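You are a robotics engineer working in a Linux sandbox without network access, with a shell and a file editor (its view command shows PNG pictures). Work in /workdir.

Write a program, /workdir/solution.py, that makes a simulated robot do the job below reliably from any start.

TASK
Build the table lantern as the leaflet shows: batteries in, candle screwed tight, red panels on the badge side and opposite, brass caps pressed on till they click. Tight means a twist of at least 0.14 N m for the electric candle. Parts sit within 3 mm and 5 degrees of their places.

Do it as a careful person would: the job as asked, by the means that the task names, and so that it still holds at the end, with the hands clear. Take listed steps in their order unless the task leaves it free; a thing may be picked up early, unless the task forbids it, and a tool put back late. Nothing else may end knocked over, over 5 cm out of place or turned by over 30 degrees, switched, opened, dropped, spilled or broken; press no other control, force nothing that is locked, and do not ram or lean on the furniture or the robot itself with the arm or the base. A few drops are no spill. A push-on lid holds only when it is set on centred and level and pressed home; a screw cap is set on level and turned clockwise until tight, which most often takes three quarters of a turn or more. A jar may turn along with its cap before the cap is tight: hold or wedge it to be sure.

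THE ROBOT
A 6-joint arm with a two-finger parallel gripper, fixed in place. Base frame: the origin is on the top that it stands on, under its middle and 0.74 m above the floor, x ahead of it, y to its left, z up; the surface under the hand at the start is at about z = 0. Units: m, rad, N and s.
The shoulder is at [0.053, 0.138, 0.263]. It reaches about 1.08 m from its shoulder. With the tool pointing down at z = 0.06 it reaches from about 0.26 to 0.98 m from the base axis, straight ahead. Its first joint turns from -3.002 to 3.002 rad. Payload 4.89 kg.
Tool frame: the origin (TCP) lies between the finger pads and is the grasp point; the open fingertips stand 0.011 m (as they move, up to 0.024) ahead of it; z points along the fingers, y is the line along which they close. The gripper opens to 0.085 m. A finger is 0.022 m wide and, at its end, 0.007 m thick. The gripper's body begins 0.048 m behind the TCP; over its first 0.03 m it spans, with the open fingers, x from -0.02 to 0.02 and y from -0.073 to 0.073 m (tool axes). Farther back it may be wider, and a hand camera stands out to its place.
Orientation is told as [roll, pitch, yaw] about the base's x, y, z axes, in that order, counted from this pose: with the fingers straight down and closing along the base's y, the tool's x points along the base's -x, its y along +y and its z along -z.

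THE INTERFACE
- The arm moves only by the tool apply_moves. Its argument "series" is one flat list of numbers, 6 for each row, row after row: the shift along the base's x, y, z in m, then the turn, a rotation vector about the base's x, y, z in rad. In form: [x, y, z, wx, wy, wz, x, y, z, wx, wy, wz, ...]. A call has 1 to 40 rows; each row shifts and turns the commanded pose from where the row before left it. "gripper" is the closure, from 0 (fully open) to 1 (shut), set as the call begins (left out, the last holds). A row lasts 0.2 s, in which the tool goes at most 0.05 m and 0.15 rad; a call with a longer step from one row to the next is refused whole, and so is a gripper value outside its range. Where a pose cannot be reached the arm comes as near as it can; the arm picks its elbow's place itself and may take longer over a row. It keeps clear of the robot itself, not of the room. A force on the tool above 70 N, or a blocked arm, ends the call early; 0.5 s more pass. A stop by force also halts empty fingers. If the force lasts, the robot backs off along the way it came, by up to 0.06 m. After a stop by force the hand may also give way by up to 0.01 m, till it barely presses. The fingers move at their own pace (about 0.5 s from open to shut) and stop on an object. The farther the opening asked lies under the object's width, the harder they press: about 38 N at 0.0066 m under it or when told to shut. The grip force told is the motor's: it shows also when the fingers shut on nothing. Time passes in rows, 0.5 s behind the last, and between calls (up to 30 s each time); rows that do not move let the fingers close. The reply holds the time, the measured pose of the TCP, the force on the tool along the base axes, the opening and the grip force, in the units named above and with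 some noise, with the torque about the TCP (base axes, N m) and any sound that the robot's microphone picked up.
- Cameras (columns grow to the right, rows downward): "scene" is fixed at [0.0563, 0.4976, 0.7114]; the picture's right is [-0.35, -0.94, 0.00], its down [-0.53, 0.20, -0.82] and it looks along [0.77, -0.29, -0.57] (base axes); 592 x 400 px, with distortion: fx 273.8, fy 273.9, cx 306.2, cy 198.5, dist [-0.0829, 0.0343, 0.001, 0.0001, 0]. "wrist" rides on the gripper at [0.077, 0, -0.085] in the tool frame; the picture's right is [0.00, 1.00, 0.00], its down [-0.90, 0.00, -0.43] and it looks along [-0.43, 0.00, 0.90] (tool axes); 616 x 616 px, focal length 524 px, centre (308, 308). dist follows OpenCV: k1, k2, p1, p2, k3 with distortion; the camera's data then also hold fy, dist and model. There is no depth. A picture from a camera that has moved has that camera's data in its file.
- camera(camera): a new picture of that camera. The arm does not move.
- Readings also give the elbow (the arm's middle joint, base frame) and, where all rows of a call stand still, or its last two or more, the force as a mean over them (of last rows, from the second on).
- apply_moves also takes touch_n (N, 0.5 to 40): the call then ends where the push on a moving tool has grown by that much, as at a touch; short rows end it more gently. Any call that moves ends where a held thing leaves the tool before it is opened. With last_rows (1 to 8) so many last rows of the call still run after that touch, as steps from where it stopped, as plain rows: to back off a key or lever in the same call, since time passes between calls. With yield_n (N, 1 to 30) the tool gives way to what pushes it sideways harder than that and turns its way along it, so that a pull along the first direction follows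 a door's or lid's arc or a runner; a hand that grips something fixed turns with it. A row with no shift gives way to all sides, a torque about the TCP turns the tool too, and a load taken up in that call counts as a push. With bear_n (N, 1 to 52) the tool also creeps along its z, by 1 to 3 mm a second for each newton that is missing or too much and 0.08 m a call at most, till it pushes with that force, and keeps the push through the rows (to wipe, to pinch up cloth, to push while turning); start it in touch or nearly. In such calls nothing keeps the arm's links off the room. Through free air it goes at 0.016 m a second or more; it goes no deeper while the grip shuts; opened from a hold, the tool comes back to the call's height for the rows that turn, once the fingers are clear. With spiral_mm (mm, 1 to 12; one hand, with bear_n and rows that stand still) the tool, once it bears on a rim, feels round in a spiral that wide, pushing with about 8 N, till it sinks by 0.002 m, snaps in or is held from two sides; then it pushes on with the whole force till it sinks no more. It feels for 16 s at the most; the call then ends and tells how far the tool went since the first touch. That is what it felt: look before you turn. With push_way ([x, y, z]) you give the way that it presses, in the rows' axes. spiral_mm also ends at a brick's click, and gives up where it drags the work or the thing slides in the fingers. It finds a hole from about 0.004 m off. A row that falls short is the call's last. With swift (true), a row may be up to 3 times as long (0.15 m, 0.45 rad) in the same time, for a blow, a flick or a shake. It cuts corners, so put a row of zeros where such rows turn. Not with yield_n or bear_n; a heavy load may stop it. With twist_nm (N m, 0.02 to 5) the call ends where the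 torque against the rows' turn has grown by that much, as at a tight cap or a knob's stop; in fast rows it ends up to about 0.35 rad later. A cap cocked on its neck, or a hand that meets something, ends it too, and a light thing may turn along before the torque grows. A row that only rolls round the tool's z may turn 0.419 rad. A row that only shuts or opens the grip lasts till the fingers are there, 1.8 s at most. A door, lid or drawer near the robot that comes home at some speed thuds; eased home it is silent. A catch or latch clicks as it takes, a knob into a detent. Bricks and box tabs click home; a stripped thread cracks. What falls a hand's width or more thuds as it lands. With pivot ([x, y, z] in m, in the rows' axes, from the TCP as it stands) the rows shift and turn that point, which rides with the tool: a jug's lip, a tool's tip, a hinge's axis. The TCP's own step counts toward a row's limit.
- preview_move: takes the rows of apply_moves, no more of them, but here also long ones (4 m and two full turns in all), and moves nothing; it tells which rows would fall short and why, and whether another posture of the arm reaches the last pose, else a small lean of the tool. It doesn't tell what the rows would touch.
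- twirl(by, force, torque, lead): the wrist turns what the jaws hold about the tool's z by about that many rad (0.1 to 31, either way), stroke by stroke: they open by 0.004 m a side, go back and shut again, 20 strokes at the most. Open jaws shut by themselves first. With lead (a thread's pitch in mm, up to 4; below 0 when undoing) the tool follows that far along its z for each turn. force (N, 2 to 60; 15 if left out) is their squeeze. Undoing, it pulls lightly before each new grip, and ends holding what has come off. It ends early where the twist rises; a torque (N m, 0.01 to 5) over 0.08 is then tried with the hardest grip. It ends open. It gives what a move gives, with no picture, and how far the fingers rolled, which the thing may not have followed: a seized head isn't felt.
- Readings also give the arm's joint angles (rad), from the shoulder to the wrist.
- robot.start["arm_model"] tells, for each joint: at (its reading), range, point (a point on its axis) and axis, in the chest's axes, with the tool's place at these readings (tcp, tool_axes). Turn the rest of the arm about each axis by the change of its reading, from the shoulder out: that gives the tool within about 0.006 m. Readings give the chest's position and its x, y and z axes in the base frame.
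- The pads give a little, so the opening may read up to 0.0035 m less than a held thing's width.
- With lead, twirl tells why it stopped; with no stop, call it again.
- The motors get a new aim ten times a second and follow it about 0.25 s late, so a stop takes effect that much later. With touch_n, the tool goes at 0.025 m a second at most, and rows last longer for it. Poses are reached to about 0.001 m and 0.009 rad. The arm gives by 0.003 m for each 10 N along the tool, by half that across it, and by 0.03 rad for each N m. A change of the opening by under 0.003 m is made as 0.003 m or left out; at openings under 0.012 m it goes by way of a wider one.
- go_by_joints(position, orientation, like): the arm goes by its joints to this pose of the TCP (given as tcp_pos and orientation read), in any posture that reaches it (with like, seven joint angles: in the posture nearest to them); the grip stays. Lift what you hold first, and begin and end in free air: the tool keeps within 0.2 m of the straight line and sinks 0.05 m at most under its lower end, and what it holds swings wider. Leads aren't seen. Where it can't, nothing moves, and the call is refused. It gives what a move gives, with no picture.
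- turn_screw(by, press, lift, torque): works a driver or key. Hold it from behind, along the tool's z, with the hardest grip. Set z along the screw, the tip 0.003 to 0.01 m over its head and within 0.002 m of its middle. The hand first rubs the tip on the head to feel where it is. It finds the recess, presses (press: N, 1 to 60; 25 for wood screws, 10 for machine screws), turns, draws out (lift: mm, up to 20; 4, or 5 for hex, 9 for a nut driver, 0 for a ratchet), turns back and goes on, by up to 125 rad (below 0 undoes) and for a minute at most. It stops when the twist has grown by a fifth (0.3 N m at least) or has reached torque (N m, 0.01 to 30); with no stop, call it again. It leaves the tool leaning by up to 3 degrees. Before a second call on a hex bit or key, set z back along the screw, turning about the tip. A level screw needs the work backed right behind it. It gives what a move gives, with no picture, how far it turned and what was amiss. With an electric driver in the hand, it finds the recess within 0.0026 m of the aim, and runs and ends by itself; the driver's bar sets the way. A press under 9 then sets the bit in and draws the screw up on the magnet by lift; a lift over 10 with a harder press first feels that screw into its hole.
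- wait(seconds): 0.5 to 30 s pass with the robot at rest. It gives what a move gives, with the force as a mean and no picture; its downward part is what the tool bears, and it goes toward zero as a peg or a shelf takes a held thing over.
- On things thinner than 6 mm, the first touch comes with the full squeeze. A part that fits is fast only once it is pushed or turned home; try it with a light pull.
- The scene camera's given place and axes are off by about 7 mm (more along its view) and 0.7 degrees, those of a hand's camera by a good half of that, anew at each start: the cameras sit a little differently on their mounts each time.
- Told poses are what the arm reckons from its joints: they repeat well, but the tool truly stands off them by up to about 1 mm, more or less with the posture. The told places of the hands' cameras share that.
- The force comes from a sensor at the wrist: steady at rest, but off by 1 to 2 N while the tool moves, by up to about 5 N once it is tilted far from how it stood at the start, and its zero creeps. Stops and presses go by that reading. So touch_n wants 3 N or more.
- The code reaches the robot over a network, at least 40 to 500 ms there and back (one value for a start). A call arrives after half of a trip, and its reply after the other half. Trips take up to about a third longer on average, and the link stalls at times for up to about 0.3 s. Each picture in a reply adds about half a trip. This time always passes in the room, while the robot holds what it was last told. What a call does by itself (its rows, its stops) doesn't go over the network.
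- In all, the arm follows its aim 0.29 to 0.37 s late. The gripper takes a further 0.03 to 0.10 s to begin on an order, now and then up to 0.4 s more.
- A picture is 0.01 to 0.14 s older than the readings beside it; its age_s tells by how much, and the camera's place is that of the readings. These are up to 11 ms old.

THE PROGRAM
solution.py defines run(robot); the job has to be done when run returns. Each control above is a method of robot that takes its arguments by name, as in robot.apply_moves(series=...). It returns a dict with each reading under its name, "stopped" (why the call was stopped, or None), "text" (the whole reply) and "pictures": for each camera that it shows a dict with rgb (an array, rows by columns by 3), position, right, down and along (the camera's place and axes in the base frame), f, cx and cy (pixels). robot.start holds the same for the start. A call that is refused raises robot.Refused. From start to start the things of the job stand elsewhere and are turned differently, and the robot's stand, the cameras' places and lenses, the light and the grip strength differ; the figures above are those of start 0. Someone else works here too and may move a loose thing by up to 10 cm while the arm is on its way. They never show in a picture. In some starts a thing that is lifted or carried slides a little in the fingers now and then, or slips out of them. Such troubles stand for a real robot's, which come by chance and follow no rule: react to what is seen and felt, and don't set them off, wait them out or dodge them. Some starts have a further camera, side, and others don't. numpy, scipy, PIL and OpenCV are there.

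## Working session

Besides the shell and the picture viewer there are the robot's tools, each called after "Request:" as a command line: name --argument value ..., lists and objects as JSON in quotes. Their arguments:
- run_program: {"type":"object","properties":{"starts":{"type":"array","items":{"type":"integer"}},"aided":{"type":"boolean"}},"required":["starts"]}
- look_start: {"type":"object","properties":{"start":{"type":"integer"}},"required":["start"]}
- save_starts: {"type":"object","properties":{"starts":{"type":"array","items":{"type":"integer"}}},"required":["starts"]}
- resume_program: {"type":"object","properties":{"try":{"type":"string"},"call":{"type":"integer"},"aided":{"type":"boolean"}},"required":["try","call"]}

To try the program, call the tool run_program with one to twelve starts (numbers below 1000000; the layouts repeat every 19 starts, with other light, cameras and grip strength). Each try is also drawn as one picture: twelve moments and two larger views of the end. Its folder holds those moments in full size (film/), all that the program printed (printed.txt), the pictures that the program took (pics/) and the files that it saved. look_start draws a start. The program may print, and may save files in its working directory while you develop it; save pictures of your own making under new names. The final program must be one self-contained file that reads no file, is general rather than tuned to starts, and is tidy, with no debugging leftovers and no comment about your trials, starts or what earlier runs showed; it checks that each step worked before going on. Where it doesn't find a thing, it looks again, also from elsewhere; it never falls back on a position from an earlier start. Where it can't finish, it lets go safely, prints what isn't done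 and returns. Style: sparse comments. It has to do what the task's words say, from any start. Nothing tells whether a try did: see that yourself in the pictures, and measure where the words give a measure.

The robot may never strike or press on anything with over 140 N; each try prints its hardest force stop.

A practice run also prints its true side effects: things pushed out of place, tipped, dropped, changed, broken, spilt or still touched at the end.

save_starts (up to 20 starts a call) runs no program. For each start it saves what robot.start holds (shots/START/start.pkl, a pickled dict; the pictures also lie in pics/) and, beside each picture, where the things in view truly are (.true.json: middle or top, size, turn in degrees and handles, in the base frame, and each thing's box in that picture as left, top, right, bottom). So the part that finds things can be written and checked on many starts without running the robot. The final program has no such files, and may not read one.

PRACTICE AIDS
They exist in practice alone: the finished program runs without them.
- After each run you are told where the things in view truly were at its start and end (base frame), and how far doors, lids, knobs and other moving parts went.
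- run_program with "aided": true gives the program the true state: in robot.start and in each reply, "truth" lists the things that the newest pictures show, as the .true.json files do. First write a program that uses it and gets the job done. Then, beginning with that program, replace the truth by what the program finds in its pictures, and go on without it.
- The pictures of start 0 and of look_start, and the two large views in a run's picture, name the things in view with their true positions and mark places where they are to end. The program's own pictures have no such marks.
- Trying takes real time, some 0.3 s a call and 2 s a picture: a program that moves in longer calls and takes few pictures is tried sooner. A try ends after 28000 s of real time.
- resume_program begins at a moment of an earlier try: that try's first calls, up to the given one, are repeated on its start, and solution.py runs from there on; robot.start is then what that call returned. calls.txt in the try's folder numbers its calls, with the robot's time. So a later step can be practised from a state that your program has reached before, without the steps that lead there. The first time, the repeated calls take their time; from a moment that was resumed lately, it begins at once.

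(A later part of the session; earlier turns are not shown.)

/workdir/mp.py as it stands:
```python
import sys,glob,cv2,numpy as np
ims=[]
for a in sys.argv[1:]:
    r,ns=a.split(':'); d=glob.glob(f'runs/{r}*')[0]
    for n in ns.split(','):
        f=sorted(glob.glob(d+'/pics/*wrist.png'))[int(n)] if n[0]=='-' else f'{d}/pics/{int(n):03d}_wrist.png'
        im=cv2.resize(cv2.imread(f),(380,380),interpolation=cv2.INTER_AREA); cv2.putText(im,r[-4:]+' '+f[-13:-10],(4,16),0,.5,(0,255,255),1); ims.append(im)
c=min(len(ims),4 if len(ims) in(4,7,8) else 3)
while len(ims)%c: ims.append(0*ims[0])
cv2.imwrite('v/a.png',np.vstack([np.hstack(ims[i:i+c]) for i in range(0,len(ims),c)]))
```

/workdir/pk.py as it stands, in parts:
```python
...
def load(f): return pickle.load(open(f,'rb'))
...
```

```bash
cd /workdir && cat src/k_job.py; ls runs/107_start1088 runs/107_start1088/pics | tail -20; sed -n 1,60p fzr.py
```

```text
# ---------------------------------------------------------------- the job

class Builder(Handler):
    def __init__(self, robot):
        super().__init__(robot)
        self.making_room = [self.place_base, self.place_base, self.clear_caps]
        self.chores = [self.take_stock, *self.making_room]
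        self.leaflet_due, self.leaflet_stops, self.unsettled = {}, [], False

    def seats_for(self, part):
        """The empty seats that suit a part, the farthest first."""
        return sorted((seat for seat in self.free_seats(part.kind) if seat.red == part.red),
                      key=lambda seat: -np.hypot(*(self.base.pose @ seat.pose)[:2, 3]))

    def goals(self, part):
        return [self.base.pose @ seat.pose for seat in self.seats_for(part)], CLEAR[part.kind] + HEADROOM

    def take_stock(self):
        views = self.look_round()
        for leaflet in self.scene.all("leaflet"):
            if shoulder_gap(leaflet) < 0.011:
                self.nudge(leaflet)
                views = self.look_round()
        self.find_parts(views)

    def nudge(self, leaflet):
        """Draws the leaflet just out of the circle that the arm's shoulder sweeps."""
        steps = itertools.product(np.arange(-10, 11) * 0.01, np.arange(-3, 4) * 0.006, np.arange(-3, 4) * 0.04)
        planner = self.planner(leaflet)
        for T in planner.slides(steps, lambda P: shoulder_gap(Thing("leaflet", P)) > 0.02):
            if planner.slide(T):
                if not near(T, leaflet.pose, 0.015, 0.1):
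                    self.leaflet_due.setdefault(None, leaflet.pose)
                return self.slide(leaflet, T)

    def place_base(self):
        """Slides the base to where it has room. It may not follow fully, so this chore comes twice."""
        T = roomy_place(self.base, self.scene.but(self.base), self.scene.table)
        if max(apart(T, self.base.pose)) > 0.005:
            self.slide(self.base, T)
            self.base_moved = True

    def follow_lantern(self):
        """Finds the lantern again. If the bare base has gone elsewhere, room has to be made anew."""
        before = self.base.pose
        self.find_lantern()
        if not self.seated and not near(before, self.base.pose, 0.015, 0.15):
            self.chores = list(self.making_room)

    def clear_caps(self):
        """Moves away caps that the finished lantern would shut in."""
        walls = lantern(self.base.pose, "post", "panel", "strip", "frame")
        staying = [t for t in self.scene.things if t.kind not in NEEDED] + walls
        for cap in self.scene.all("cap"):
            if not Planner(cap, staying, self.scene.table).can_take():
                move = self.planner(cap).detour(*self.goals(cap), walls)
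                if move:
                    self.take(cap, move)
                    self.set_down(move.end)

    def pick(self, parts):
        """Takes one of these parts for its seat, or else puts one in a handier place. Returns whether it did."""
        for part in parts:
            move = self.planner(part).move(part.pose, *self.goals(part))
            if move:
                self.take(part, move)
                return True
        for part in parts:
            move = self.planner(part).handier(*self.goals(part))
            if move:
                self.take(part, move)
                self.set_down(move.end)
                return True
        return False

    def fetch(self, kind):
        """Takes a part of this kind, or else brings one nearer to being taken. Fallen parts come first."""
        parts = sorted((t for t in self.scene.all(kind) if not t.seat), key=lambda t: -np.hypot(*t.pose[:2, 3]))
        fallen = [part for part in parts if part.astray]
        if self.pick(fallen) or self.pick([part for part in parts if not part.astray]):
            return
        if self.make_way(parts, lambda planner: planner.first_move(*self.goals(planner.part))):
            return
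        for part in fallen:
            stroke = self.planner(part).stroke()
            if stroke:
                self.shove(part, stroke)
                return
        if not self.make_way(fallen, Planner.stroke):
            for part in parts:
                part.astray = kind not in ROUND
            raise Trouble(f"no {kind} can be reached")

    def make_way(self, parts, solve):
        """Draws the leaflet aside if that opens a way to one of the parts. Returns whether it did."""
        for part, leaflet in itertools.product(parts, self.scene.all("leaflet")):
            T = self.planner(part).leaflet_aside(leaflet, solve)
            if T is not None:
                self.leaflet_due.setdefault(None if part.kind in ("frame", "cap") else "frame", leaflet.pose)
                self.leaflet_stops.append(leaflet.pose)
                self.slide(leaflet, T)
                return True
        return False

    def return_leaflet(self, stage):
        """Puts the leaflet where it is due once this kind of part is next, or at the end for None."""
        leaflet, due = self.scene.all("leaflet")[0], self.leaflet_due[stage]
        while self.leaflet_stops and not self.planner(leaflet).slide(due, margin=-0.003):
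            self.slide(leaflet, self.leaflet_stops.pop())
        self.slide(leaflet, due)
        del self.leaflet_due[stage], self.leaflet_stops[:]

    def secure(self, part):
        """Screws or presses a seated part home."""
        if part.kind == "candle":
            self.screw(part)
        else:
            self.press(part)
        part.secured = True

    def short_of(self, kind):
        """Whether a missing part has to be sought now. Small ones can wait until their fellows are seated."""
        known = self.scene.all(kind)
        return len(known) < NEEDED[kind] and (kind not in ROUND or all(t.seat for t in known))

    def step(self):
        """Does the next thing that the job needs. Returns False once nothing is left."""
        loose = [t for t in self.seated if not t.secured]
        kind = next((seat.kind for seat in self.free_seats()), None)
        if self.base_moved and self.take_stock not in self.chores:
            self.follow_lantern()
        elif self.held and self.held.kind == kind and not self.chores:
            self.insert(self.seats_for(self.held))
        elif self.held:
            self.set_down()
        elif self.last_seen:
            self.restock(next(iter(self.last_seen)))
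        elif self.chores:
            self.chores[0]()
            self.chores.pop(0)
        elif loose:
            self.secure(loose[0])
        elif kind in self.leaflet_due:
            self.return_leaflet(kind)
        elif kind is None:
            return False
        elif self.short_of(kind):
            self.restock(kind)
        else:
            self.fetch(kind)
        return True

    def attempt(self, action, *arguments):
        """The action's result, or True after printing why it failed."""
        try:
            return action(*arguments)
        except (Trouble, self.arm.robot.Refused) as trouble:
            print("setback:", trouble)
            log('SETBACK', trouble)  # DEV
            self.unsettled = True
            return True

    def recover(self):
        """Takes stock after a setback. Where the arm has touched something, the leaflet's place is in doubt."""
        self.attempt(self.check_grip)
        self.attempt(self.get_clear)
        if self.arm.leant:
            self.attempt(self.withdraw)
            self.last_seen["leaflet"] = None
        self.unsettled = self.arm.leant = False

    def build(self):
        done = fruitless = 0
        while fruitless < PATIENCE and self.attempt(self.step):
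            fruitless += 3 if self.unsettled else 1
            if self.unsettled or self.arm.leant:
                self.recover()
            if sum(t.secured for t in self.seated) > done:
                done, fruitless, self.tried = done + 1, 0, []
            save(self)  # DEV

    def finish(self):
        if self.held:
            self.attempt(self.set_down)
        for stage in ("frame", None):
            if stage in self.leaflet_due and not self.held:
                self.attempt(self.return_leaflet, stage)
        self.attempt(self.withdraw)
        home = [t.seat for t in self.seated if t.secured]
        missing = collections.Counter(seat.kind for seat in SEATS if seat not in home)
        undone = [f"{count} x {kind} not fitted" for kind, count in missing.items()]
        undone += ["leaflet not put back"] * bool(self.leaflet_due)
        print("not done: " + ", ".join(undone) if undone else "the lantern is built")


def run(robot):
    builder = Builder(robot)
    builder.build()
    builder.finish()
512_wrist.json
512_wrist.png
514_wrist.json
514_wrist.png
516_wrist.json
516_wrist.png
519_wrist.json
519_wrist.png
526_wrist.json
526_wrist.png
538_wrist.json
538_wrist.png
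545_wrist.json
545_wrist.png
547_wrist.json
547_wrist.png
549_wrist.json
549_wrist.png
551_wrist.json
551_wrist.png
"""fzr.py kind seed0 n : drop a round part at random and plan on"""
from t85 import *
import io,contextlib
Space.improved=lambda s,r,c:r
STAGES={'battery':(0,1),'candle':(2,),'cap':(16,17,18,19)}
def case(kind,seed):
    rng=np.random.default_rng(seed); lay=seed%19; keep=pickle.load(open(f'stg/{lay}.pkl','rb'))
    n=rng.choice(STAGES[kind]); s=keep[n][1]; w=Dry(Fake(np.array(s['aim']))); restore(w,s); w.withdraw()
    parts=[t for t in w.scene.all(kind) if not t.seat]; part=parts[rng.integers(len(parts))]
    if kind=='cap': w.scene.things=[t for t in w.scene.things if t is part or t not in parts]
    a=part.centre.copy(); p=w.planner(part)
    while True:
        c=a[:2]+rng.random()**2*(w.base.pose[:2,3]-a[:2])+rng.normal(0,.07,2)
        rest=RESTS[kind][int(rng.random()<(.85 if kind!='battery' else 1))]
        T=level(*c,w.scene.z,rng.random()*2*PI)@rest; t=Thing(kind,T)
        if w.scene.table.inset(t.centre)>.01 and p.clearance(carry(T,t.shape.cloud)).min()>.0003 and p.clearance(np.array([t.centre+h*EZ for h in np.arange(.02,.25,.01)])).min()>0: break
    part.pose=T; return w,part
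def trial(kind,seed):
    w,part=case(kind,seed); d=desc(part.pose); LOGS.clear(); t=time.time(); o=io.StringIO(); bad=0
    with contextlib.redirect_stdout(o):
        for _ in range(30):
            w.attempt(w.step)
            if w.unsettled: w.recover(); bad+=1
            if part.seat or bad>3 or 'can be reached' in o.getvalue(): break
    c=collections.Counter(a[0] for a in LOGS)
    return part.seat is not None,f"{seed} L{seed%19} {d} {time.time()-t:.0f}s down {c['DOWN']} slide {c['SLIDE']} {set(o.getvalue().replace('setback: ','').strip().split(chr(10)))}",bad
if __name__=='__main__':
    kind=sys.argv[1]; n=0
    for seed in range(int(sys.argv[2]),int(sys.argv[2])+int(sys.argv[3])):
        ok,s,bad=trial(kind,seed); n+=ok
        if not ok or bad: print('ok ' if ok else 'BAD',s,flush=True)
    print(kind,n,'ok')
```

```bash
cd /workdir && grep -n "left the tool" runs/107_start1079/calls.txt | head; ls runs/107_start1079/pics | grep png | head -60 | tr '\n' ' '; ls runs/107_start1079; grep -n "class Table" -A70 src/d_scene.py; grep -n "def improved" -B2 -A25 src/e_arm.py
```

```text
000_scene.png 000_side.png 000_wrist.png 005_wrist.png 007_wrist.png 010_wrist.png 012_wrist.png 015_wrist.png 017_wrist.png 020_wrist.png 022_wrist.png 025_wrist.png 027_wrist.png 030_wrist.png 032_wrist.png 035_wrist.png 037_wrist.png 042_wrist.png 046_wrist.png 049_wrist.png 051_wrist.png 054_wrist.png 056_wrist.png 059_wrist.png 061_wrist.png 064_wrist.png 066_wrist.png 068_wrist.png 071_wrist.png 074_wrist.png 076_wrist.png 079_wrist.png 081_wrist.png 083_wrist.png 086_wrist.png 088_wrist.png 090_wrist.png 094_wrist.png 101_wrist.png 119_wrist.png 125_wrist.png 132_wrist.png 148_wrist.png 158_wrist.png 165_wrist.png 172_wrist.png 191_wrist.png 194_wrist.png 201_wrist.png 209_wrist.png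 216_wrist.png 218_wrist.png 222_wrist.png 229_wrist.png 232_wrist.png 235_wrist.png 241_wrist.png 248_wrist.png 250_wrist.png 253_wrist.png calls.txt
film
film.png
pics
printed.txt
solution.py
169:class Table:
170-    def __init__(self):
171-        self.z, self.outline = 0.0, None
172-
173-    def grid(self, step):
174-        x, y = np.meshgrid(*(np.arange(low, high, step) for low, high in zip(*WORK_AREA)))
175-        return np.dstack([x, y, 0 * x + self.z])
176-
177-    def find_outline(self, views, things):
178-        """Takes the table for the rectangle round the things and the bare patches that border on them."""
179-        grid, votes = self.grid(0.01), 0
180-        points = grid.reshape(-1, 3)
181-        for view in views:
182-            votes = votes + view.sees(points, things) * np.where(bare(sample(view.tints, view.project(points))), 1, -1)
183-        clear = cv2.erode((votes > 0).reshape(grid.shape[:2]).astype(np.uint8), None)
184-        patches = cv2.connectedComponents(clear)[1].ravel()
185-        taken = np.concatenate([carry(t.pose, t.shape.cloud) for t in things if t.kind != "leaflet"])
186-        bordering = patches[(patches > 0) & (cdist(points, taken[::10]).min(1) < 0.05)]
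187-        top = np.r_[taken, points[np.isin(patches, bordering)]]
188-        self.outline = cv2.boxPoints(cv2.minAreaRect(top[:, :2].astype(np.float32)))
189-
190-    def spots(self, inset):
191-        return np.array([spot for spot in self.grid(0.02).reshape(-1, 3) if self.inset(spot) > inset])
192-
193-    def inset(self, point):
194-        return cv2.pointPolygonTest(self.outline, (float(point[0]), float(point[1])), True)
195-
196-
197-class Scene:
198-    def __init__(self, things, table):
199-        self.things, self.table = list(things), table
200-
201-    @property
202-    def z(self):
203-        return self.table.z
204-
205-    def all(self, kind):
206-        return [t for t in self.things if t.kind == kind]
207-
208-    def but(self, *left_out):
209-        return [t for t in self.things if t not in left_out]
210-
211-    def find_base(self, plan, lens):
212-        """The base, or None. Its look from several places also gives a first idea of how the camera sits."""
213-        shape, fits = SHAPES["base"], []
214-        places = [T for z in np.arange(-0.04, 0.061, 0.02) for T in plan.matches(shape, level(0, 0, z), PI / 2, 2)]
215-        for T, a in itertools.product(places, (0, PI / 2)):
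216-            lens.error = np.eye(4)
217-            found = fit(shape, T @ turned(EZ, a), plan.views, (0.01, 0.01, 0.02, 0, 0, 0.1), reach=0.01, lens=lens)
218-            fits.append((found.score * (found.count > 150), found.pose, lens.error))
219-        score, T, lens.error = max(fits, key=lambda f: f[0])
220-        log('base', desc(T), score, 'next', max(f[0] for f in fits if apart(f[1], T)[0] > 0.08))  # DEV
221-        return Thing("base", T) if score > 0.7 else None
222-
223-    def find_rack(self, kind, plan):
224-        """Adds the rack and the four parts in it."""
225-        shape, (part, foot) = SHAPES[kind], RACKS[kind]
226-        pattern = slab(*(shape.bounds[1] - shape.bounds[0]) / MM, 5, False)
227-        top = (foot + SHAPES[part].bounds[1][2]) / MM
228-        for x in RACK_SLOTS / MM:
229-            if part == "post":
230-                pattern.patch((x, 0, top - 23), 9 * EX, 9 * EY)
231-            for off in {"post": (), "panel": (-5, 5), "strip": (-2, 2)}[part]:
232-                pattern.line((x + off, -53, top), (x + off, 53, top), EZ)
233-        best, choice = 0.0, None
234-        for T in plan.matches(pattern, level(0, 0, self.z), PI, 6):
235-            views = showing(plan.views, T[:3, 3], shape.radius)
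236-            found = fit(shape, T, views, ON_TABLE, self.things + rack_load(kind, T), reach=0.008)
237-            rack, load = Thing(kind, found.pose), rack_load(kind, found.pose)
238-            fits = [fit_racked(t, views, self.things + [rack] + [o for o in load if o is not t]) for t in load]
239-            score = min(found.score, np.mean([f.score for f in fits]))
203-        return across and out[:-1] + across + home[-2::-1]
204-
205:    def improved(self, route, cost):
206-        """The route after random trials of other stops, each kept if the way stays free and costs less."""
207-        chance, least = np.random.default_rng(0), cost(route)
208-        for _ in range(400):
209-            i, j = np.sort(chance.choice(len(route), 2, replace=False))
210-            via = joints_for(shifted(tool_at(route[i] + chance.beta(0.6, 0.6) * (route[j] - route[i])), chance.normal(0, 0.08, 3)))
211-            trial = route[:i + 1] + [via] + route[j:]
212-            if via is not None and cost(trial) < 0.95 * least:
213-                if all(self.open_between(q, via, 0.025, self.gaps([q])[0]) for q in (route[i], route[j])):
214-                    route, least = trial, cost(trial)
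215-        return route
216-
217-
218-def raised(T, height, righted):
219-    """A posture with the tool over this pose, drawn in or out as far as the reach needs."""
220-    axes = T[:3, :3]
221-    if righted:
222-        axes = rot(unit(np.cross(axes[:, 2], -EZ)) * np.arccos(np.clip(-axes[2, 2], -1, 1))) @ axes
223-    for scale in (1, 0.97, 0.94, 0.9, 0.85, 0.78, 0.7, 1.15, 1.4):
224-        q = joints_for(pose((*T[:2, 3] * scale, max(height, T[2, 3])), axes))
225-        if q is not None:
226-            return q
227-    return None
228-
229-
230-class Arm:
```

```bash
cd /workdir && ls runs/107_start1079/pics | grep png | sed -n 58,80p | tr '\n' ' '; python3 mp.py 107_start1079:222,229,232,235,241,248,250,253; python3 - <<'E'
import json,glob
for f in sorted(glob.glob('runs/107_start1079/pics/*wrist.json'))[46:68]:
    d=json.load(open(f)); print(f[-14:],[round(x,3) for x in d['position']],[round(x,2) for x in d['along']])
for f in sorted(glob.glob('runs/107_start1088/pics/*wrist.json'))[-6:]:
    d=json.load(open(f)); print(f[-14:],[round(x,3) for x in d['position']],[round(x,2) for x in d['along']])
E
cat t85.py | head -30; ls stg
```

```text
248_wrist.png 250_wrist.png 253_wrist.png 255_wrist.png 259_wrist.png 261_wrist.png 263_wrist.png 266_wrist.png 268_wrist.png 270_wrist.png 272_wrist.png 274_wrist.png 276_wrist.png 278_wrist.png 284_wrist.png 286_wrist.png 288_wrist.png 290_wrist.png 292_wrist.png 294_wrist.png 296_wrist.png 298_wrist.png 300_wrist.png 201_wrist.json [0.731, -0.325, 0.302] [-0.14, -0.41, -0.9]
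209_wrist.json [0.589, -0.168, 0.33] [-0.0, 0.43, -0.9]
216_wrist.json [0.835, -0.389, 0.407] [-0.27, 0.33, -0.9]
218_wrist.json [0.545, -0.281, 0.408] [0.43, 0.07, -0.9]
222_wrist.json [0.749, -0.237, 0.214] [0.08, -0.02, -1.0]
229_wrist.json [0.839, 0.177, 0.408] [-0.42, -0.1, -0.9]
232_wrist.json [0.625, 0.312, 0.407] [0.1, -0.42, -0.9]
235_wrist.json [0.671, -0.074, 0.206] [-0.14, 0.29, -0.95]
241_wrist.json [0.649, 0.04, 0.181] [0.0, 0.95, -0.32]
248_wrist.json [0.606, -0.003, 0.408] [0.1, 0.42, -0.9]
250_wrist.json [0.823, 0.127, 0.407] [-0.42, 0.1, -0.9]
253_wrist.json [0.522, 0.295, 0.408] [0.31, -0.3, -0.9]
255_wrist.json [0.38, 0.092, 0.338] [0.65, 0.19, -0.74]
259_wrist.json [0.392, 0.159, 0.529] [0.0, -0.0, -1.0]
261_wrist.json [0.25, 0.314, 0.528] [0.01, 0.0, -1.0]
263_wrist.json [0.378, 0.431, 0.513] [0.19, 0.25, -0.95]
266_wrist.json [0.495, 0.312, 0.513] [0.26, 0.19, -0.95]
268_wrist.json [0.57, 0.162, 0.513] [0.3, 0.1, -0.95]
270_wrist.json [0.596, -0.003, 0.513] [0.32, -0.0, -0.95]
272_wrist.json [0.568, -0.169, 0.513] [0.3, -0.1, -0.95]
274_wrist.json [0.491, -0.317, 0.513] [0.26, -0.19, -0.95]
276_wrist.json [0.337, -0.243, 0.528] [0.0, -0.0, -1.0]
526_wrist.json [0.673, -0.319, 0.372] [-0.06, 0.42, -0.9]
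538_wrist.json [0.66, -0.532, 0.195] [-0.02, 0.43, -0.9]
545_wrist.json [0.648, -0.603, 0.32] [0.05, 0.42, -0.9]
547_wrist.json [0.531, -0.45, 0.32] [0.43, -0.06, -0.9]
549_wrist.json [0.563, -0.51, 0.255] [0.06, 0.43, -0.9]
551_wrist.json [0.383, -0.404, 0.289] [0.6, -0.0, -0.8]
from dry import *
class Stop(BaseException): pass
def at_caps(run):
    keep=[]
    def change(w):
        f0=w.fetch
        def f(kind):
            if kind=='cap': keep.append(w); raise Stop
            f0(kind)
        w.fetch=f
    try: dry(first_state(run),change)
    except Stop: pass
    return keep[0]
_h=open('harness.py').read(); exec(_h[_h.index('def state'):_h.index('def save')])
def cap_worker(run):
    f=f'capst_{run}.pkl'
    if not os.path.exists(f): pickle.dump(state(at_caps(run)),open(f,'wb'))
    s=pickle.load(open(f,'rb')); w=Dry(Fake(np.array(s['aim']))); restore(w,s); return w
if __name__=='__main__':
    w=cap_worker(sys.argv[1]); w.scene.things=[t for t in w.scene.things if t.kind not in('cap','leaflet')]
    cap=Thing('cap',pose()); w.scene.things.append(cap)
    lying=[T for T in RESTS['cap'] if abs(T[2,2])<.5][0]
    rack=w.scene.all('post rack')[0]
    for k in range(4):
        along,out=np.roll(rack.shape.bounds[1][:2],k)
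        if along<.05: continue
        wall=rack.pose@turned(EZ,k*PI/2)@pose((0,out,0)); wall=max((wall@pose((s*.085,0,0)) for s in (1,-1)),key=lambda T:T[1,3]); res=[]
        for yaw in np.arange(72)*PI/36:
            T=level(0,0,0,yaw)@lying; T=shifted(T,(0,.0005-carry(T,cap.shape.cloud)[:,1].min(),0)); cap.pose=wall@T
            t=time.time(); m=w.planner(cap).first_move(*w.goals(cap)); res+=[] if m else [round(np.degrees(yaw))]
0.pkl
1.pkl
10.pkl
11.pkl
12.pkl
13.pkl
14.pkl
15.pkl
16.pkl
17.pkl
18.pkl
2.pkl
3.pkl
4.pkl
5.pkl
6.pkl
7.pkl
8.pkl
9.pkl
```

View /workdir/v/a.png

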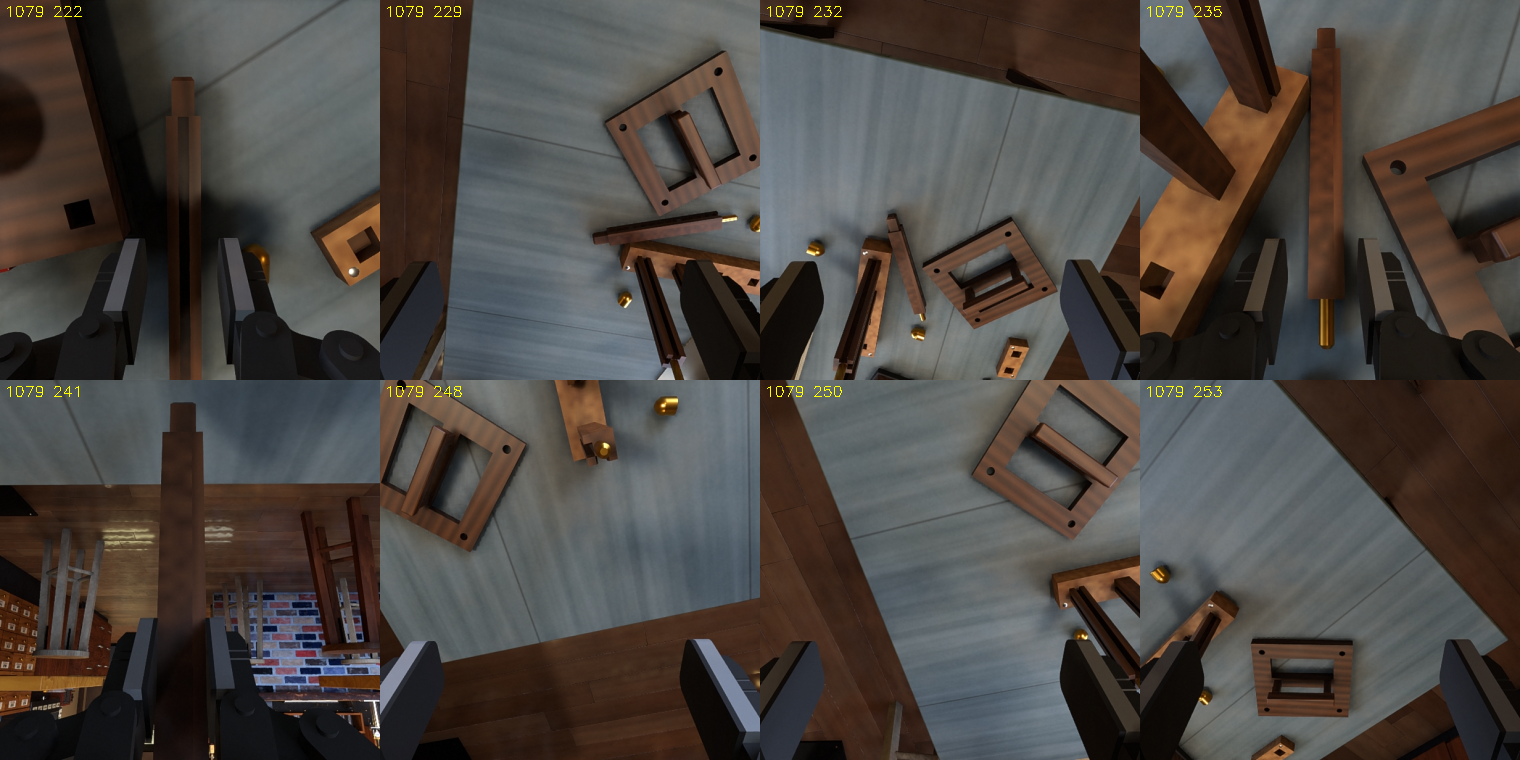

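```bash
cd /workdir && sed -n 230,250p runs/107_start1079/calls.txt; grep -n "RESTS" -A8 src/b_parts.py src/h_seats.py | head -40; ls runs/107_start1079/film; cat runs/107_start1079/pics/241_wrist.json; cat runs/107_start1079/pics/235_wrist.json; cat src/h_seats.py | head -60
```

```text
230 593.2 s camera
231 595.5 s apply_moves
232 595.9 s camera
233 598.2 s apply_moves
234 598.6 s camera
235 601.1 s apply_moves
236 601.4 s camera
237 603.8 s apply_moves
238 604.1 s camera
239 606.7 s apply_moves
240 607.0 s camera
241 633.2 s apply_moves
242 635.2 s apply_moves
243 636.5 s apply_moves
244 638.5 s apply_moves
245 638.9 s camera
246 641.4 s apply_moves
247 641.8 s camera
248 644.1 s apply_moves
249 644.5 s camera
250 646.8 s apply_moves
00_0s.png
01_24s.png
02_86s.png
03_152s.png
04_213s.png
05_266s.png
06_378s.png
07_478s.png
08_682s.png
09_874s.png
10_1137s.png
11_1250s.png
{"position": [0.6488, 0.0398, 0.1806], "right": [-1.0, 0.0012, -0.0014], "down": [-0.001, 0.3205, 0.9472], "along": [0.0016, 0.9472, -0.3205], "f": 524.3, "cx": 308.0, "cy": 308.0, "age_s": 0.039}{"position": [0.6711, -0.0742, 0.2065], "right": [0.9194, 0.393, -0.0125], "down": [0.3681, -0.8716, -0.3237], "along": [-0.1381, 0.293, -0.9461], "f": 524.3, "cx": 308.0, "cy": 308.0, "age_s": 0.023}

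# ---------------------------------------------------------------- the lantern

class Seat:
    """A part's place in the base's frame."""

    def __init__(self, kind, place, red=False):
        self.kind, self.pose, self.red = kind, place, red


def side(k, z):
    """The middle of a side of the lantern; side 0 has the badge."""
    return turned(EZ, k * PI / 2) @ pose((0, -0.058, z))


# in the leaflet's order
SEATS = ([Seat("battery", pose((0.00835 * a, 0, 0.035))) for a in (-1, 1)]
         + [Seat("candle", pose(0.042 * EZ))]
         + [Seat("post", level(0.058 * a, 0.058 * b, 0.014, k * PI / 2)) for k, (a, b) in enumerate(CORNERS)]
         + [Seat("panel", side(k, 0.035), red=k % 2 == 0) for k in range(4)]
         + [Seat("strip", side(k, 0.147)) for k in range(4)]
         + [Seat("frame", pose(0.185 * EZ))]
         + [Seat("cap", pose((0.058 * a, 0.058 * b, 0.1975))) for a, b in CORNERS])
NEEDED = collections.Counter(seat.kind for seat in SEATS)
# how far over its seat a part meets the rim, is surely past the rim, and is clear of the lantern
ENTRY = {"battery": 0.020, "candle": 0.013, "post": 0.021, "panel": 0.150, "strip": 0.038, "frame": 0.023, "cap": 0.0105}
INSIDE = {"battery": 0.0175, "candle": 0.009, "post": 0.013, "panel": 0.142, "strip": 0.030, "frame": 0.015, "cap": 0.0065}
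CLEAR = {**ENTRY, "candle": 0.044, "panel": 0.173, "strip": 0.061}
HEADROOM = 0.025
THREAD_PITCH, TIGHT = 0.0032, 0.2
PATIENCE = 50


def lantern(T, *kinds):
    return [Thing(seat.kind, T @ seat.pose) for seat in SEATS if seat.kind in kinds]


def roomy_place(base, others, table):
    """The nearest pose of the base at which the arm reaches all round the lantern and no part is shut in."""
    def suits(T, spare=0.012):
        for part in others:
            if part.kind in ("battery", "candle", "panel", "strip") and np.linalg.norm(part.centre - T[:3, 3]) < 0.25:
                nearer = shifted(T, spare * unit((part.centre - T[:3, 3]) * (1, 1, 0)))
                walls = [Thing("base", nearer)] if part.kind in ROUND else lantern(nearer, "post", "panel", part.kind)
                taker = Planner(part, walls, table)
                if not any(taker.taking_here(grip) for grip in taker.grips if part.kind in ROUND or grip.cost < 0.7):
                    return False
        for panel in lantern(T, "panel"):
            planner = Planner(panel, [], table)
            easy = [grip for grip in planner.grips if grip.cost < 0.42]
            if all(planner.putting([panel.pose], 0.2, grip.tool, grip.width)[0] == np.inf for grip in easy):
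                return False
        return True

    if suits(base.pose, 0.005):
        return base.pose
    mover, marks = Planner(base, others, table), np.arange(-5, 6) * 0.015
    places = (T for turns in ([0], both_ways(0.2, 0.4)) for T in mover.slides(itertools.product(marks, marks, turns), suits))
    return next(places, base.pose)
```

```bash
cd /workdir && cat src/e_arm.py
```

```text
# ---------------------------------------------------------------- the arm

SHOULDER, MAST = np.array([0.06, 0.0, 0.263]), np.array([-0.082, -0.204])
UPPER_ARM, FOREARM, WRIST, SIDESTEP, HAND = 0.425, 0.392, 0.1, 0.134, 0.242
JOINT_LOW = np.array([-2.4, -1.0, 0.22, -1.0, 0.45, -2.98])
JOINT_HIGH = np.array([2.0, 1.8, 2.72, 4.6, 2.6, 2.98])
LEEWAY, USUAL_SWING, OPEN = 0.2, -1.3, 0.085
NO_LOAD = np.zeros((0, 3))


class Trouble(Exception):
    """A step did not go as planned."""


class Blocked(Trouble):
    """The arm cannot get to where it should."""


def joints_for(T, leeway=0.0):
    """The joint angles for a tool pose with the elbow up, or None."""
    z = T[:3, 2]
    hub = T[:3, 3] - HAND * z - SHOULDER
    swing = heading(hub) - np.arcsin(min(SIDESTEP / np.hypot(hub[0], hub[1]), 1))
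    ahead, left = np.array([np.cos(swing), np.sin(swing), 0]), np.array([-np.sin(swing), np.cos(swing), 0])
    pitch = np.arctan2(-z @ ahead, -z[2])
    link = np.cos(pitch) * ahead - np.sin(pitch) * EZ
    out, up = (hub - WRIST * link) @ ahead, (hub - WRIST * link)[2]
    cosine = (out ** 2 + up ** 2 - UPPER_ARM ** 2 - FOREARM ** 2) / (2 * UPPER_ARM * FOREARM)
    if abs(cosine) > 1:
        return None
    elbow = np.arccos(cosine)
    lift = np.arctan2(out, up) - np.arctan2(FOREARM * np.sin(elbow), UPPER_ARM + FOREARM * cosine)
    roll = np.arctan2(link @ T[:3, 1], -link @ T[:3, 0])
    q = np.array([swing, lift, elbow, lift + elbow - pitch, np.arccos(np.clip(z @ left, -1, 1)), roll])
    return q if np.all((JOINT_LOW - leeway < q) & (q < JOINT_HIGH + leeway)) else None


def skeleton(q):
    """The arm's left direction, its elbow, wrist and hub, and the tool pose."""
    ahead, left = np.array([np.cos(q[0]), np.sin(q[0]), 0]), np.array([-np.sin(q[0]), np.cos(q[0]), 0])
    pitch = q[1] + q[2] - q[3]
    elbow = SHOULDER + UPPER_ARM * (np.sin(q[1]) * ahead + np.cos(q[1]) * EZ)
    wrist = elbow + FOREARM * (np.sin(q[1] + q[2]) * ahead + np.cos(q[1] + q[2]) * EZ)
    hub = wrist + SIDESTEP * left + WRIST * (np.cos(pitch) * ahead - np.sin(pitch) * EZ)
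    axes = rot(EZ * q[0]) @ rot(EY * pitch) @ rot(EX * (PI / 2 - q[4])) @ DOWN @ rot(EZ * q[5])
    return left, elbow, wrist, hub, pose(hub + HAND * axes[:, 2], axes)


def tool_at(q):
    return skeleton(q)[-1]


def beads(a, b, radius, count):
    return np.c_[a + np.linspace(0, 1, count)[:, None] * (b - a), np.full(count, radius)]


def packed(low, high):
    """Balls that fill a box given in mm."""
    low, high = np.minimum(low, high) * MM, np.maximum(low, high) * MM
    r = min(high - low) / 2
    grid = [np.linspace(a + r, b - r, 1 + int(np.ceil((b - a - 2 * r) / (1.4 * r) - 0.01))) for a, b in zip(low, high)]
    return np.array([(*p, r) for p in itertools.product(*grid)] + [(*p, 0) for p in itertools.product(*zip(low, high))])


@functools.cache
def hand_balls(width):
    """The hand at an opening given in mm, as balls in the tool's frame."""
    tip, half = fingertip(width * MM) / MM, width / 2
    boxes = [((-20, -65 - width / 10, -85), (20, 65 + width / 10, -58)), ((-20, -40, -70), (20, 40, -48)),
             ((-58, -18, -128), (-35, 18, -92)), ((40, -16, -135), (101, 16, -88))]
    for s in (-1, 1):
        boxes += [((-11, s * half, tip - 38), (11, s * (half + 7), tip)),
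                  ((-12, s * (half + 3), tip - 45), (12, s * (half + 13), tip - 12)),
                  ((-17, s * (half + 2), tip - 60), (17, s * (half + 31), tip - 42)),
                  ((-19, s * half, -70), (19, s * (53 + 0.24 * width), tip - 58))]
    return np.concatenate([packed(*box) for box in boxes] + [beads(-0.11 * EZ, -0.15 * EZ, 0.042, 3)])


def body_balls(q, width, load):
    """The arm, the hand and the points that it carries, or None where the robot would meet itself."""
    left, elbow, wrist, hub, T = skeleton(q)
    side, onward, z = wrist + SIDESTEP * left, (wrist - elbow) / FOREARM, T[:3, 2]
    hand = np.concatenate([hand_balls(round(width / MM)), np.c_[load, np.zeros(len(load))]])
    hand = np.c_[carry(T, hand[:, :3]), hand[:, 3]]
    limbs = np.concatenate([beads(SHOULDER - 0.12 * EZ, SHOULDER, 0.08, 3),
                            beads(SHOULDER + 0.14 * left, elbow + 0.14 * left, 0.07, 13),
                            beads(elbow + 0.15 * left, elbow + 0.01 * left, 0.068, 5),
                            beads(elbow + 0.007 * left, wrist + 0.007 * left, 0.046, 17)])
    if np.min(cdist(hand[:, :3], limbs[:, :3]) - hand[:, 3:] - limbs[:, 3]) < 0.011:
        return None
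    if np.min(np.linalg.norm(limbs[:, :2] - MAST, axis=1) - limbs[:, 3]) < 0.062 or cdist([wrist], limbs[:3, :3]).min() < 0.168:
        return None
    knuckles = [(*(SHOULDER + 0.14 * left), 0.076), (*(wrist - 0.05 * onward), 0.054), (*wrist, 0.063),
                (*(wrist + 0.018 * left + 0.008 * onward), 0.063)]
    return np.concatenate([hand, limbs, knuckles, beads(wrist - 0.02 * left, side, 0.047, 5),
                           beads(side + 0.2 * (side - hub), hub, 0.045, 4), beads(hub - 0.02 * z, hub + 0.07 * z, 0.045, 3)])


def shoulder_gap(thing, swing=USUAL_SWING):
    """How near the shoulder comes to a thing as the arm swings from the left to this angle."""
    swings = np.linspace(1.0, swing, 60)
    path = SHOULDER + 0.14 * np.c_[-np.sin(swings), np.cos(swings), 0 * swings]
    return thing.shape.distance(carry(inverse(thing.pose), path)).min() - 0.076


def joint_line(a, b):
    """Tool poses, a row apart, that take the joints straight from a to b."""
    steps = max(1, int(np.ceil(np.abs(b - a).max() / 0.14)))
    while True:
        poses = [tool_at(a + (b - a) * t) for t in np.linspace(0, 1, steps + 1)]
        most = np.max([np.divide(apart(*pair), (0.046, 0.14)) for pair in zip(poses, poses[1:])])
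        if most <= 1:
            return poses[1:]
        steps = int(steps * most) + 1


def straight(A, B, stride=0.04):
    return between(A, B, max(1, int(np.ceil(np.max(np.divide(apart(A, B), (stride, min(0.14, 8 * stride))))))))


class Space:
    """Tells where the arm may go among some things, with a given opening and load."""

    def __init__(self, things, floor, width=OPEN, load=NO_LOAD, slack=0.0):
        self.things = [(t.shape, inverse(t.pose), t.centre) for t in things]
        self.leaflets = [t for t in things if t.kind == "leaflet"]
        self.floor, self.width, self.load, self.slack = floor, width, load, slack

    def gaps(self, postures):
        """The clearance at each posture, or -1 all through if any cannot be taken."""
        balls = []
        for q in postures:
            balls.append(None if q is None else body_balls(q, self.width, self.load))
            if balls[-1] is None:
                return np.full(len(postures), -1.0)
        centres, radii = np.array(balls)[..., :3], np.array(balls)[..., 3]
        heights = centres[..., 2] - radii - self.floor
        gaps = np.minimum(np.minimum(5 * heights, heights + 0.005), 0.04)
        for shape, back, middle in self.things:
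            close = np.sum((centres - middle) ** 2, axis=-1) < (radii + shape.radius + 0.05) ** 2
            if close.any():
                gaps[close] = np.minimum(gaps[close], shape.distance(carry(back, centres[close])) - radii[close])
        return gaps.min(1) + self.slack

    def gap(self, *poses):
        """The least clearance on straight lines through these tool poses."""
        way = list(poses[:1]) + [T for pair in zip(poses, poses[1:]) for T in straight(*pair, 0.015)]
        postures = [joints_for(T) for T in way]
        least = self.gaps(postures).min()
        return -1.0 if least > -1 and np.abs(np.diff(postures, axis=0)).max(initial=0) > 0.5 else least

    def open_between(self, a, b, room, first=1.0, last=1.0):
        """Whether the joints can go straight with this much room, or less near a tight end."""
        length = np.abs(b - a) @ (0.8, 0.8, 0.55, 0.35, 0.35, 0.1)
        t = np.linspace(0, 1, int(length / 0.02) + 4)
        first, last = (0.6 * min(gap, 3 * gap - 0.001) for gap in (first, last))
        need = np.minimum(np.minimum(first + 8 * room * length * t, last + 8 * room * length * (1 - t)), room)
        return all(np.all(self.gaps(a + (b - a) * t[k::4, None]) > need[k::4]) for k in (2, 0, 1, 3))

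    def route(self, A, B):
        """Postures that lead from one tool pose to the other, straight or up and over, or None."""
        a, b = joints_for(A, LEEWAY), joints_for(B, LEEWAY / 3)
        if a is None or b is None:
            return None
        first, last = self.gaps([a, b])
        for room in (0.025, 0.012, 0.005):
            if self.open_between(a, b, room, first, last):
                return [a, b]
            leaving, coming = [], []
            for height, righted in itertools.product(self.floor + np.arange(0.16, 0.56, 0.065), (False, True)):
                for T, q, gap, found, others in ((A, a, first, leaving, coming), (B, b, last, coming, leaving)):
                    via = raised(T, height, righted)
                    if via is None or any(np.abs(via - v).max() < 0.03 for v in found):
                        continue
                    if self.open_between(q, via, room, gap):
                        found.append(via)
                        for other in others[:-3:-1]:
                            if self.open_between(via, other, room):
                                return [a, via, other, b] if found is leaving else [a, other, via, b]
        return None

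    def way_out(self, T):
        """Postures that wind from a hemmed-in pose up into open air, found by a random tree, or None."""
        chance, ways = np.random.default_rng(0), [(T, [joints_for(T, LEEWAY)])]
        for _ in range(1500 if joints_for(T, LEEWAY) is not None else 0):
            A, way = ways[min(int(chance.exponential(0.2 * len(ways))), len(ways) - 1)]
            gap = self.gaps(way[-1:])[0]
            if A[2, 3] > self.floor + 0.36 and gap > 0.025:
                return way
            B = pose(A[:3, 3] + 0.01 * (EZ - A[:3, 2]) + chance.normal(0, 0.015, 3), rot(chance.normal(0, 0.08, 3)) @ A[:3, :3])
            q = joints_for(B)
            if q is not None and self.open_between(way[-1], q, 0.006, gap):
                direct = len(way) > 1 and self.open_between(way[-2], q, 0.006, self.gaps(way[-2:-1])[0])
                ways.append((B, (way[:-1] if direct else way) + [q]))
                ways.sort(key=lambda w: -w[0][2, 3])
        return None

    def winding_route(self, A, B):
        out, home = self.way_out(A), self.way_out(B)
        across = out and home and self.route(tool_at(out[-1]), tool_at(home[-1]))
        return across and out[:-1] + across + home[-2::-1]

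    def improved(self, route, cost):
        """The route after random trials of other stops, each kept if the way stays free and costs less."""
        chance, least = np.random.default_rng(0), cost(route)
        for _ in range(400):
            i, j = np.sort(chance.choice(len(route), 2, replace=False))
            via = joints_for(shifted(tool_at(route[i] + chance.beta(0.6, 0.6) * (route[j] - route[i])), chance.normal(0, 0.08, 3)))
            trial = route[:i + 1] + [via] + route[j:]
            if via is not None and cost(trial) < 0.95 * least:
                if all(self.open_between(q, via, 0.025, self.gaps([q])[0]) for q in (route[i], route[j])):
                    route, least = trial, cost(trial)
        return route


def raised(T, height, righted):
    """A posture with the tool over this pose, drawn in or out as far as the reach needs."""
    axes = T[:3, :3]
    if righted:
        axes = rot(unit(np.cross(axes[:, 2], -EZ)) * np.arccos(np.clip(-axes[2, 2], -1, 1))) @ axes
    for scale in (1, 0.97, 0.94, 0.9, 0.85, 0.78, 0.7, 1.15, 1.4):
        q = joints_for(pose((*T[:2, 3] * scale, max(height, T[2, 3])), axes))
        if q is not None:
            return q
    return None


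class Arm:
    def __init__(self, robot):
        self.robot, self.reading = robot, robot.start
        self.aim, self.doubt = self.tool, np.full(6, 0.3)
        self.clicked = self.leant = False

    @property
    def tool(self):
        return pose(self.reading["tcp_pos"], Rotation.from_euler("xyz", self.reading["orientation"]).as_matrix() @ DOWN)

    @property
    def width(self):
        return float(np.clip(self.reading["width"], 0, OPEN))

    @property
    def force(self):
        return np.array(self.reading["contact_force"])

    @property
    def twist(self):
        return self.reading["torque"][2]

    def heed_reply(self):
        """Notes what the last reply tells. Returns why the move counts as cut short, if it does."""
        text = self.reading["text"]
        self.clicked |= "snap" in text or "click" in text
        if "leant on" in text and not self.leant:
            self.leant = True
            return "the arm touched something"
        return "a pose is out of reach" if "out of reach" in text else self.reading["stopped"]

    def follow(self, poses, **options):
        """Sends one row for each pose. Returns why the robot stopped, if it did."""
        for first in range(0, len(poses), 40):
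            way = [self.aim] + poses[first:first + 40]
            rows = [(*(B[:3, 3] - A[:3, 3]), *rotvec(B[:3, :3] @ A[:3, :3].T)) for A, B in zip(way, way[1:])]
            self.reading = self.robot.apply_moves(series=[float(v) for row in rows for v in row], **options)
            self.aim, stopped, tool = way[-1], self.heed_reply(), self.tool
            if stopped and "row's line" in stopped:
                passed = [T for pair in zip(way, way[1:]) for T in [pair[0]] + straight(*pair, 0.0002)]
                self.aim = min(passed, key=lambda T: np.hypot(*np.multiply(apart(T, tool), (1, 0.05))))
                self.doubt += 50 * unit(np.multiply(rows[-1], (1, 1, 1, 0.05, 0.05, 0.05))) ** 2
            elif stopped or "bear_n" in options or "yield_n" in options:
                self.lose_track()
            if stopped:
                return stopped
        return None

    def through(self, *stations, **options):
        """Goes straight from station to station, each a pose and the stride to reach it with."""
        poses = [self.aim]
        for T, stride in stations:
            poses += straight(poses[-1], T, stride)
        return self.follow(poses[1:], **options)

    def line(self, T, stride=0.04, **options):
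        return self.through((T, stride), **options)

    def shift(self, by, stride=0.04, **options):
        return self.line(shifted(self.aim, by), stride, **options)

    def fly(self, poses, **options):
        """A move through free air, at whose end the reckoned aim is checked against the reading."""
        stopped = self.follow(poses + poses[-1:], **options)
        if stopped:
            raise Trouble(stopped)
        tool, gain = self.tool, self.doubt / (self.doubt + 1)
        self.aim = pose(self.aim[:3, 3] + gain[:3] * (tool - self.aim)[:3, 3],
                        rot(gain[3:] * rotvec(tool[:3, :3] @ self.aim[:3, :3].T)) @ self.aim[:3, :3])
        self.doubt = gain + 0.08
        if apart(tool, self.aim)[0] > 0.003:
            self.lose_track()

    def lose_track(self):
        self.aim, self.doubt = self.tool, np.full(6, 50.0)

    def grip(self, width):
        self.follow([self.aim] * 2, gripper=float(np.clip(1 - width / OPEN, 0, 1)))
```

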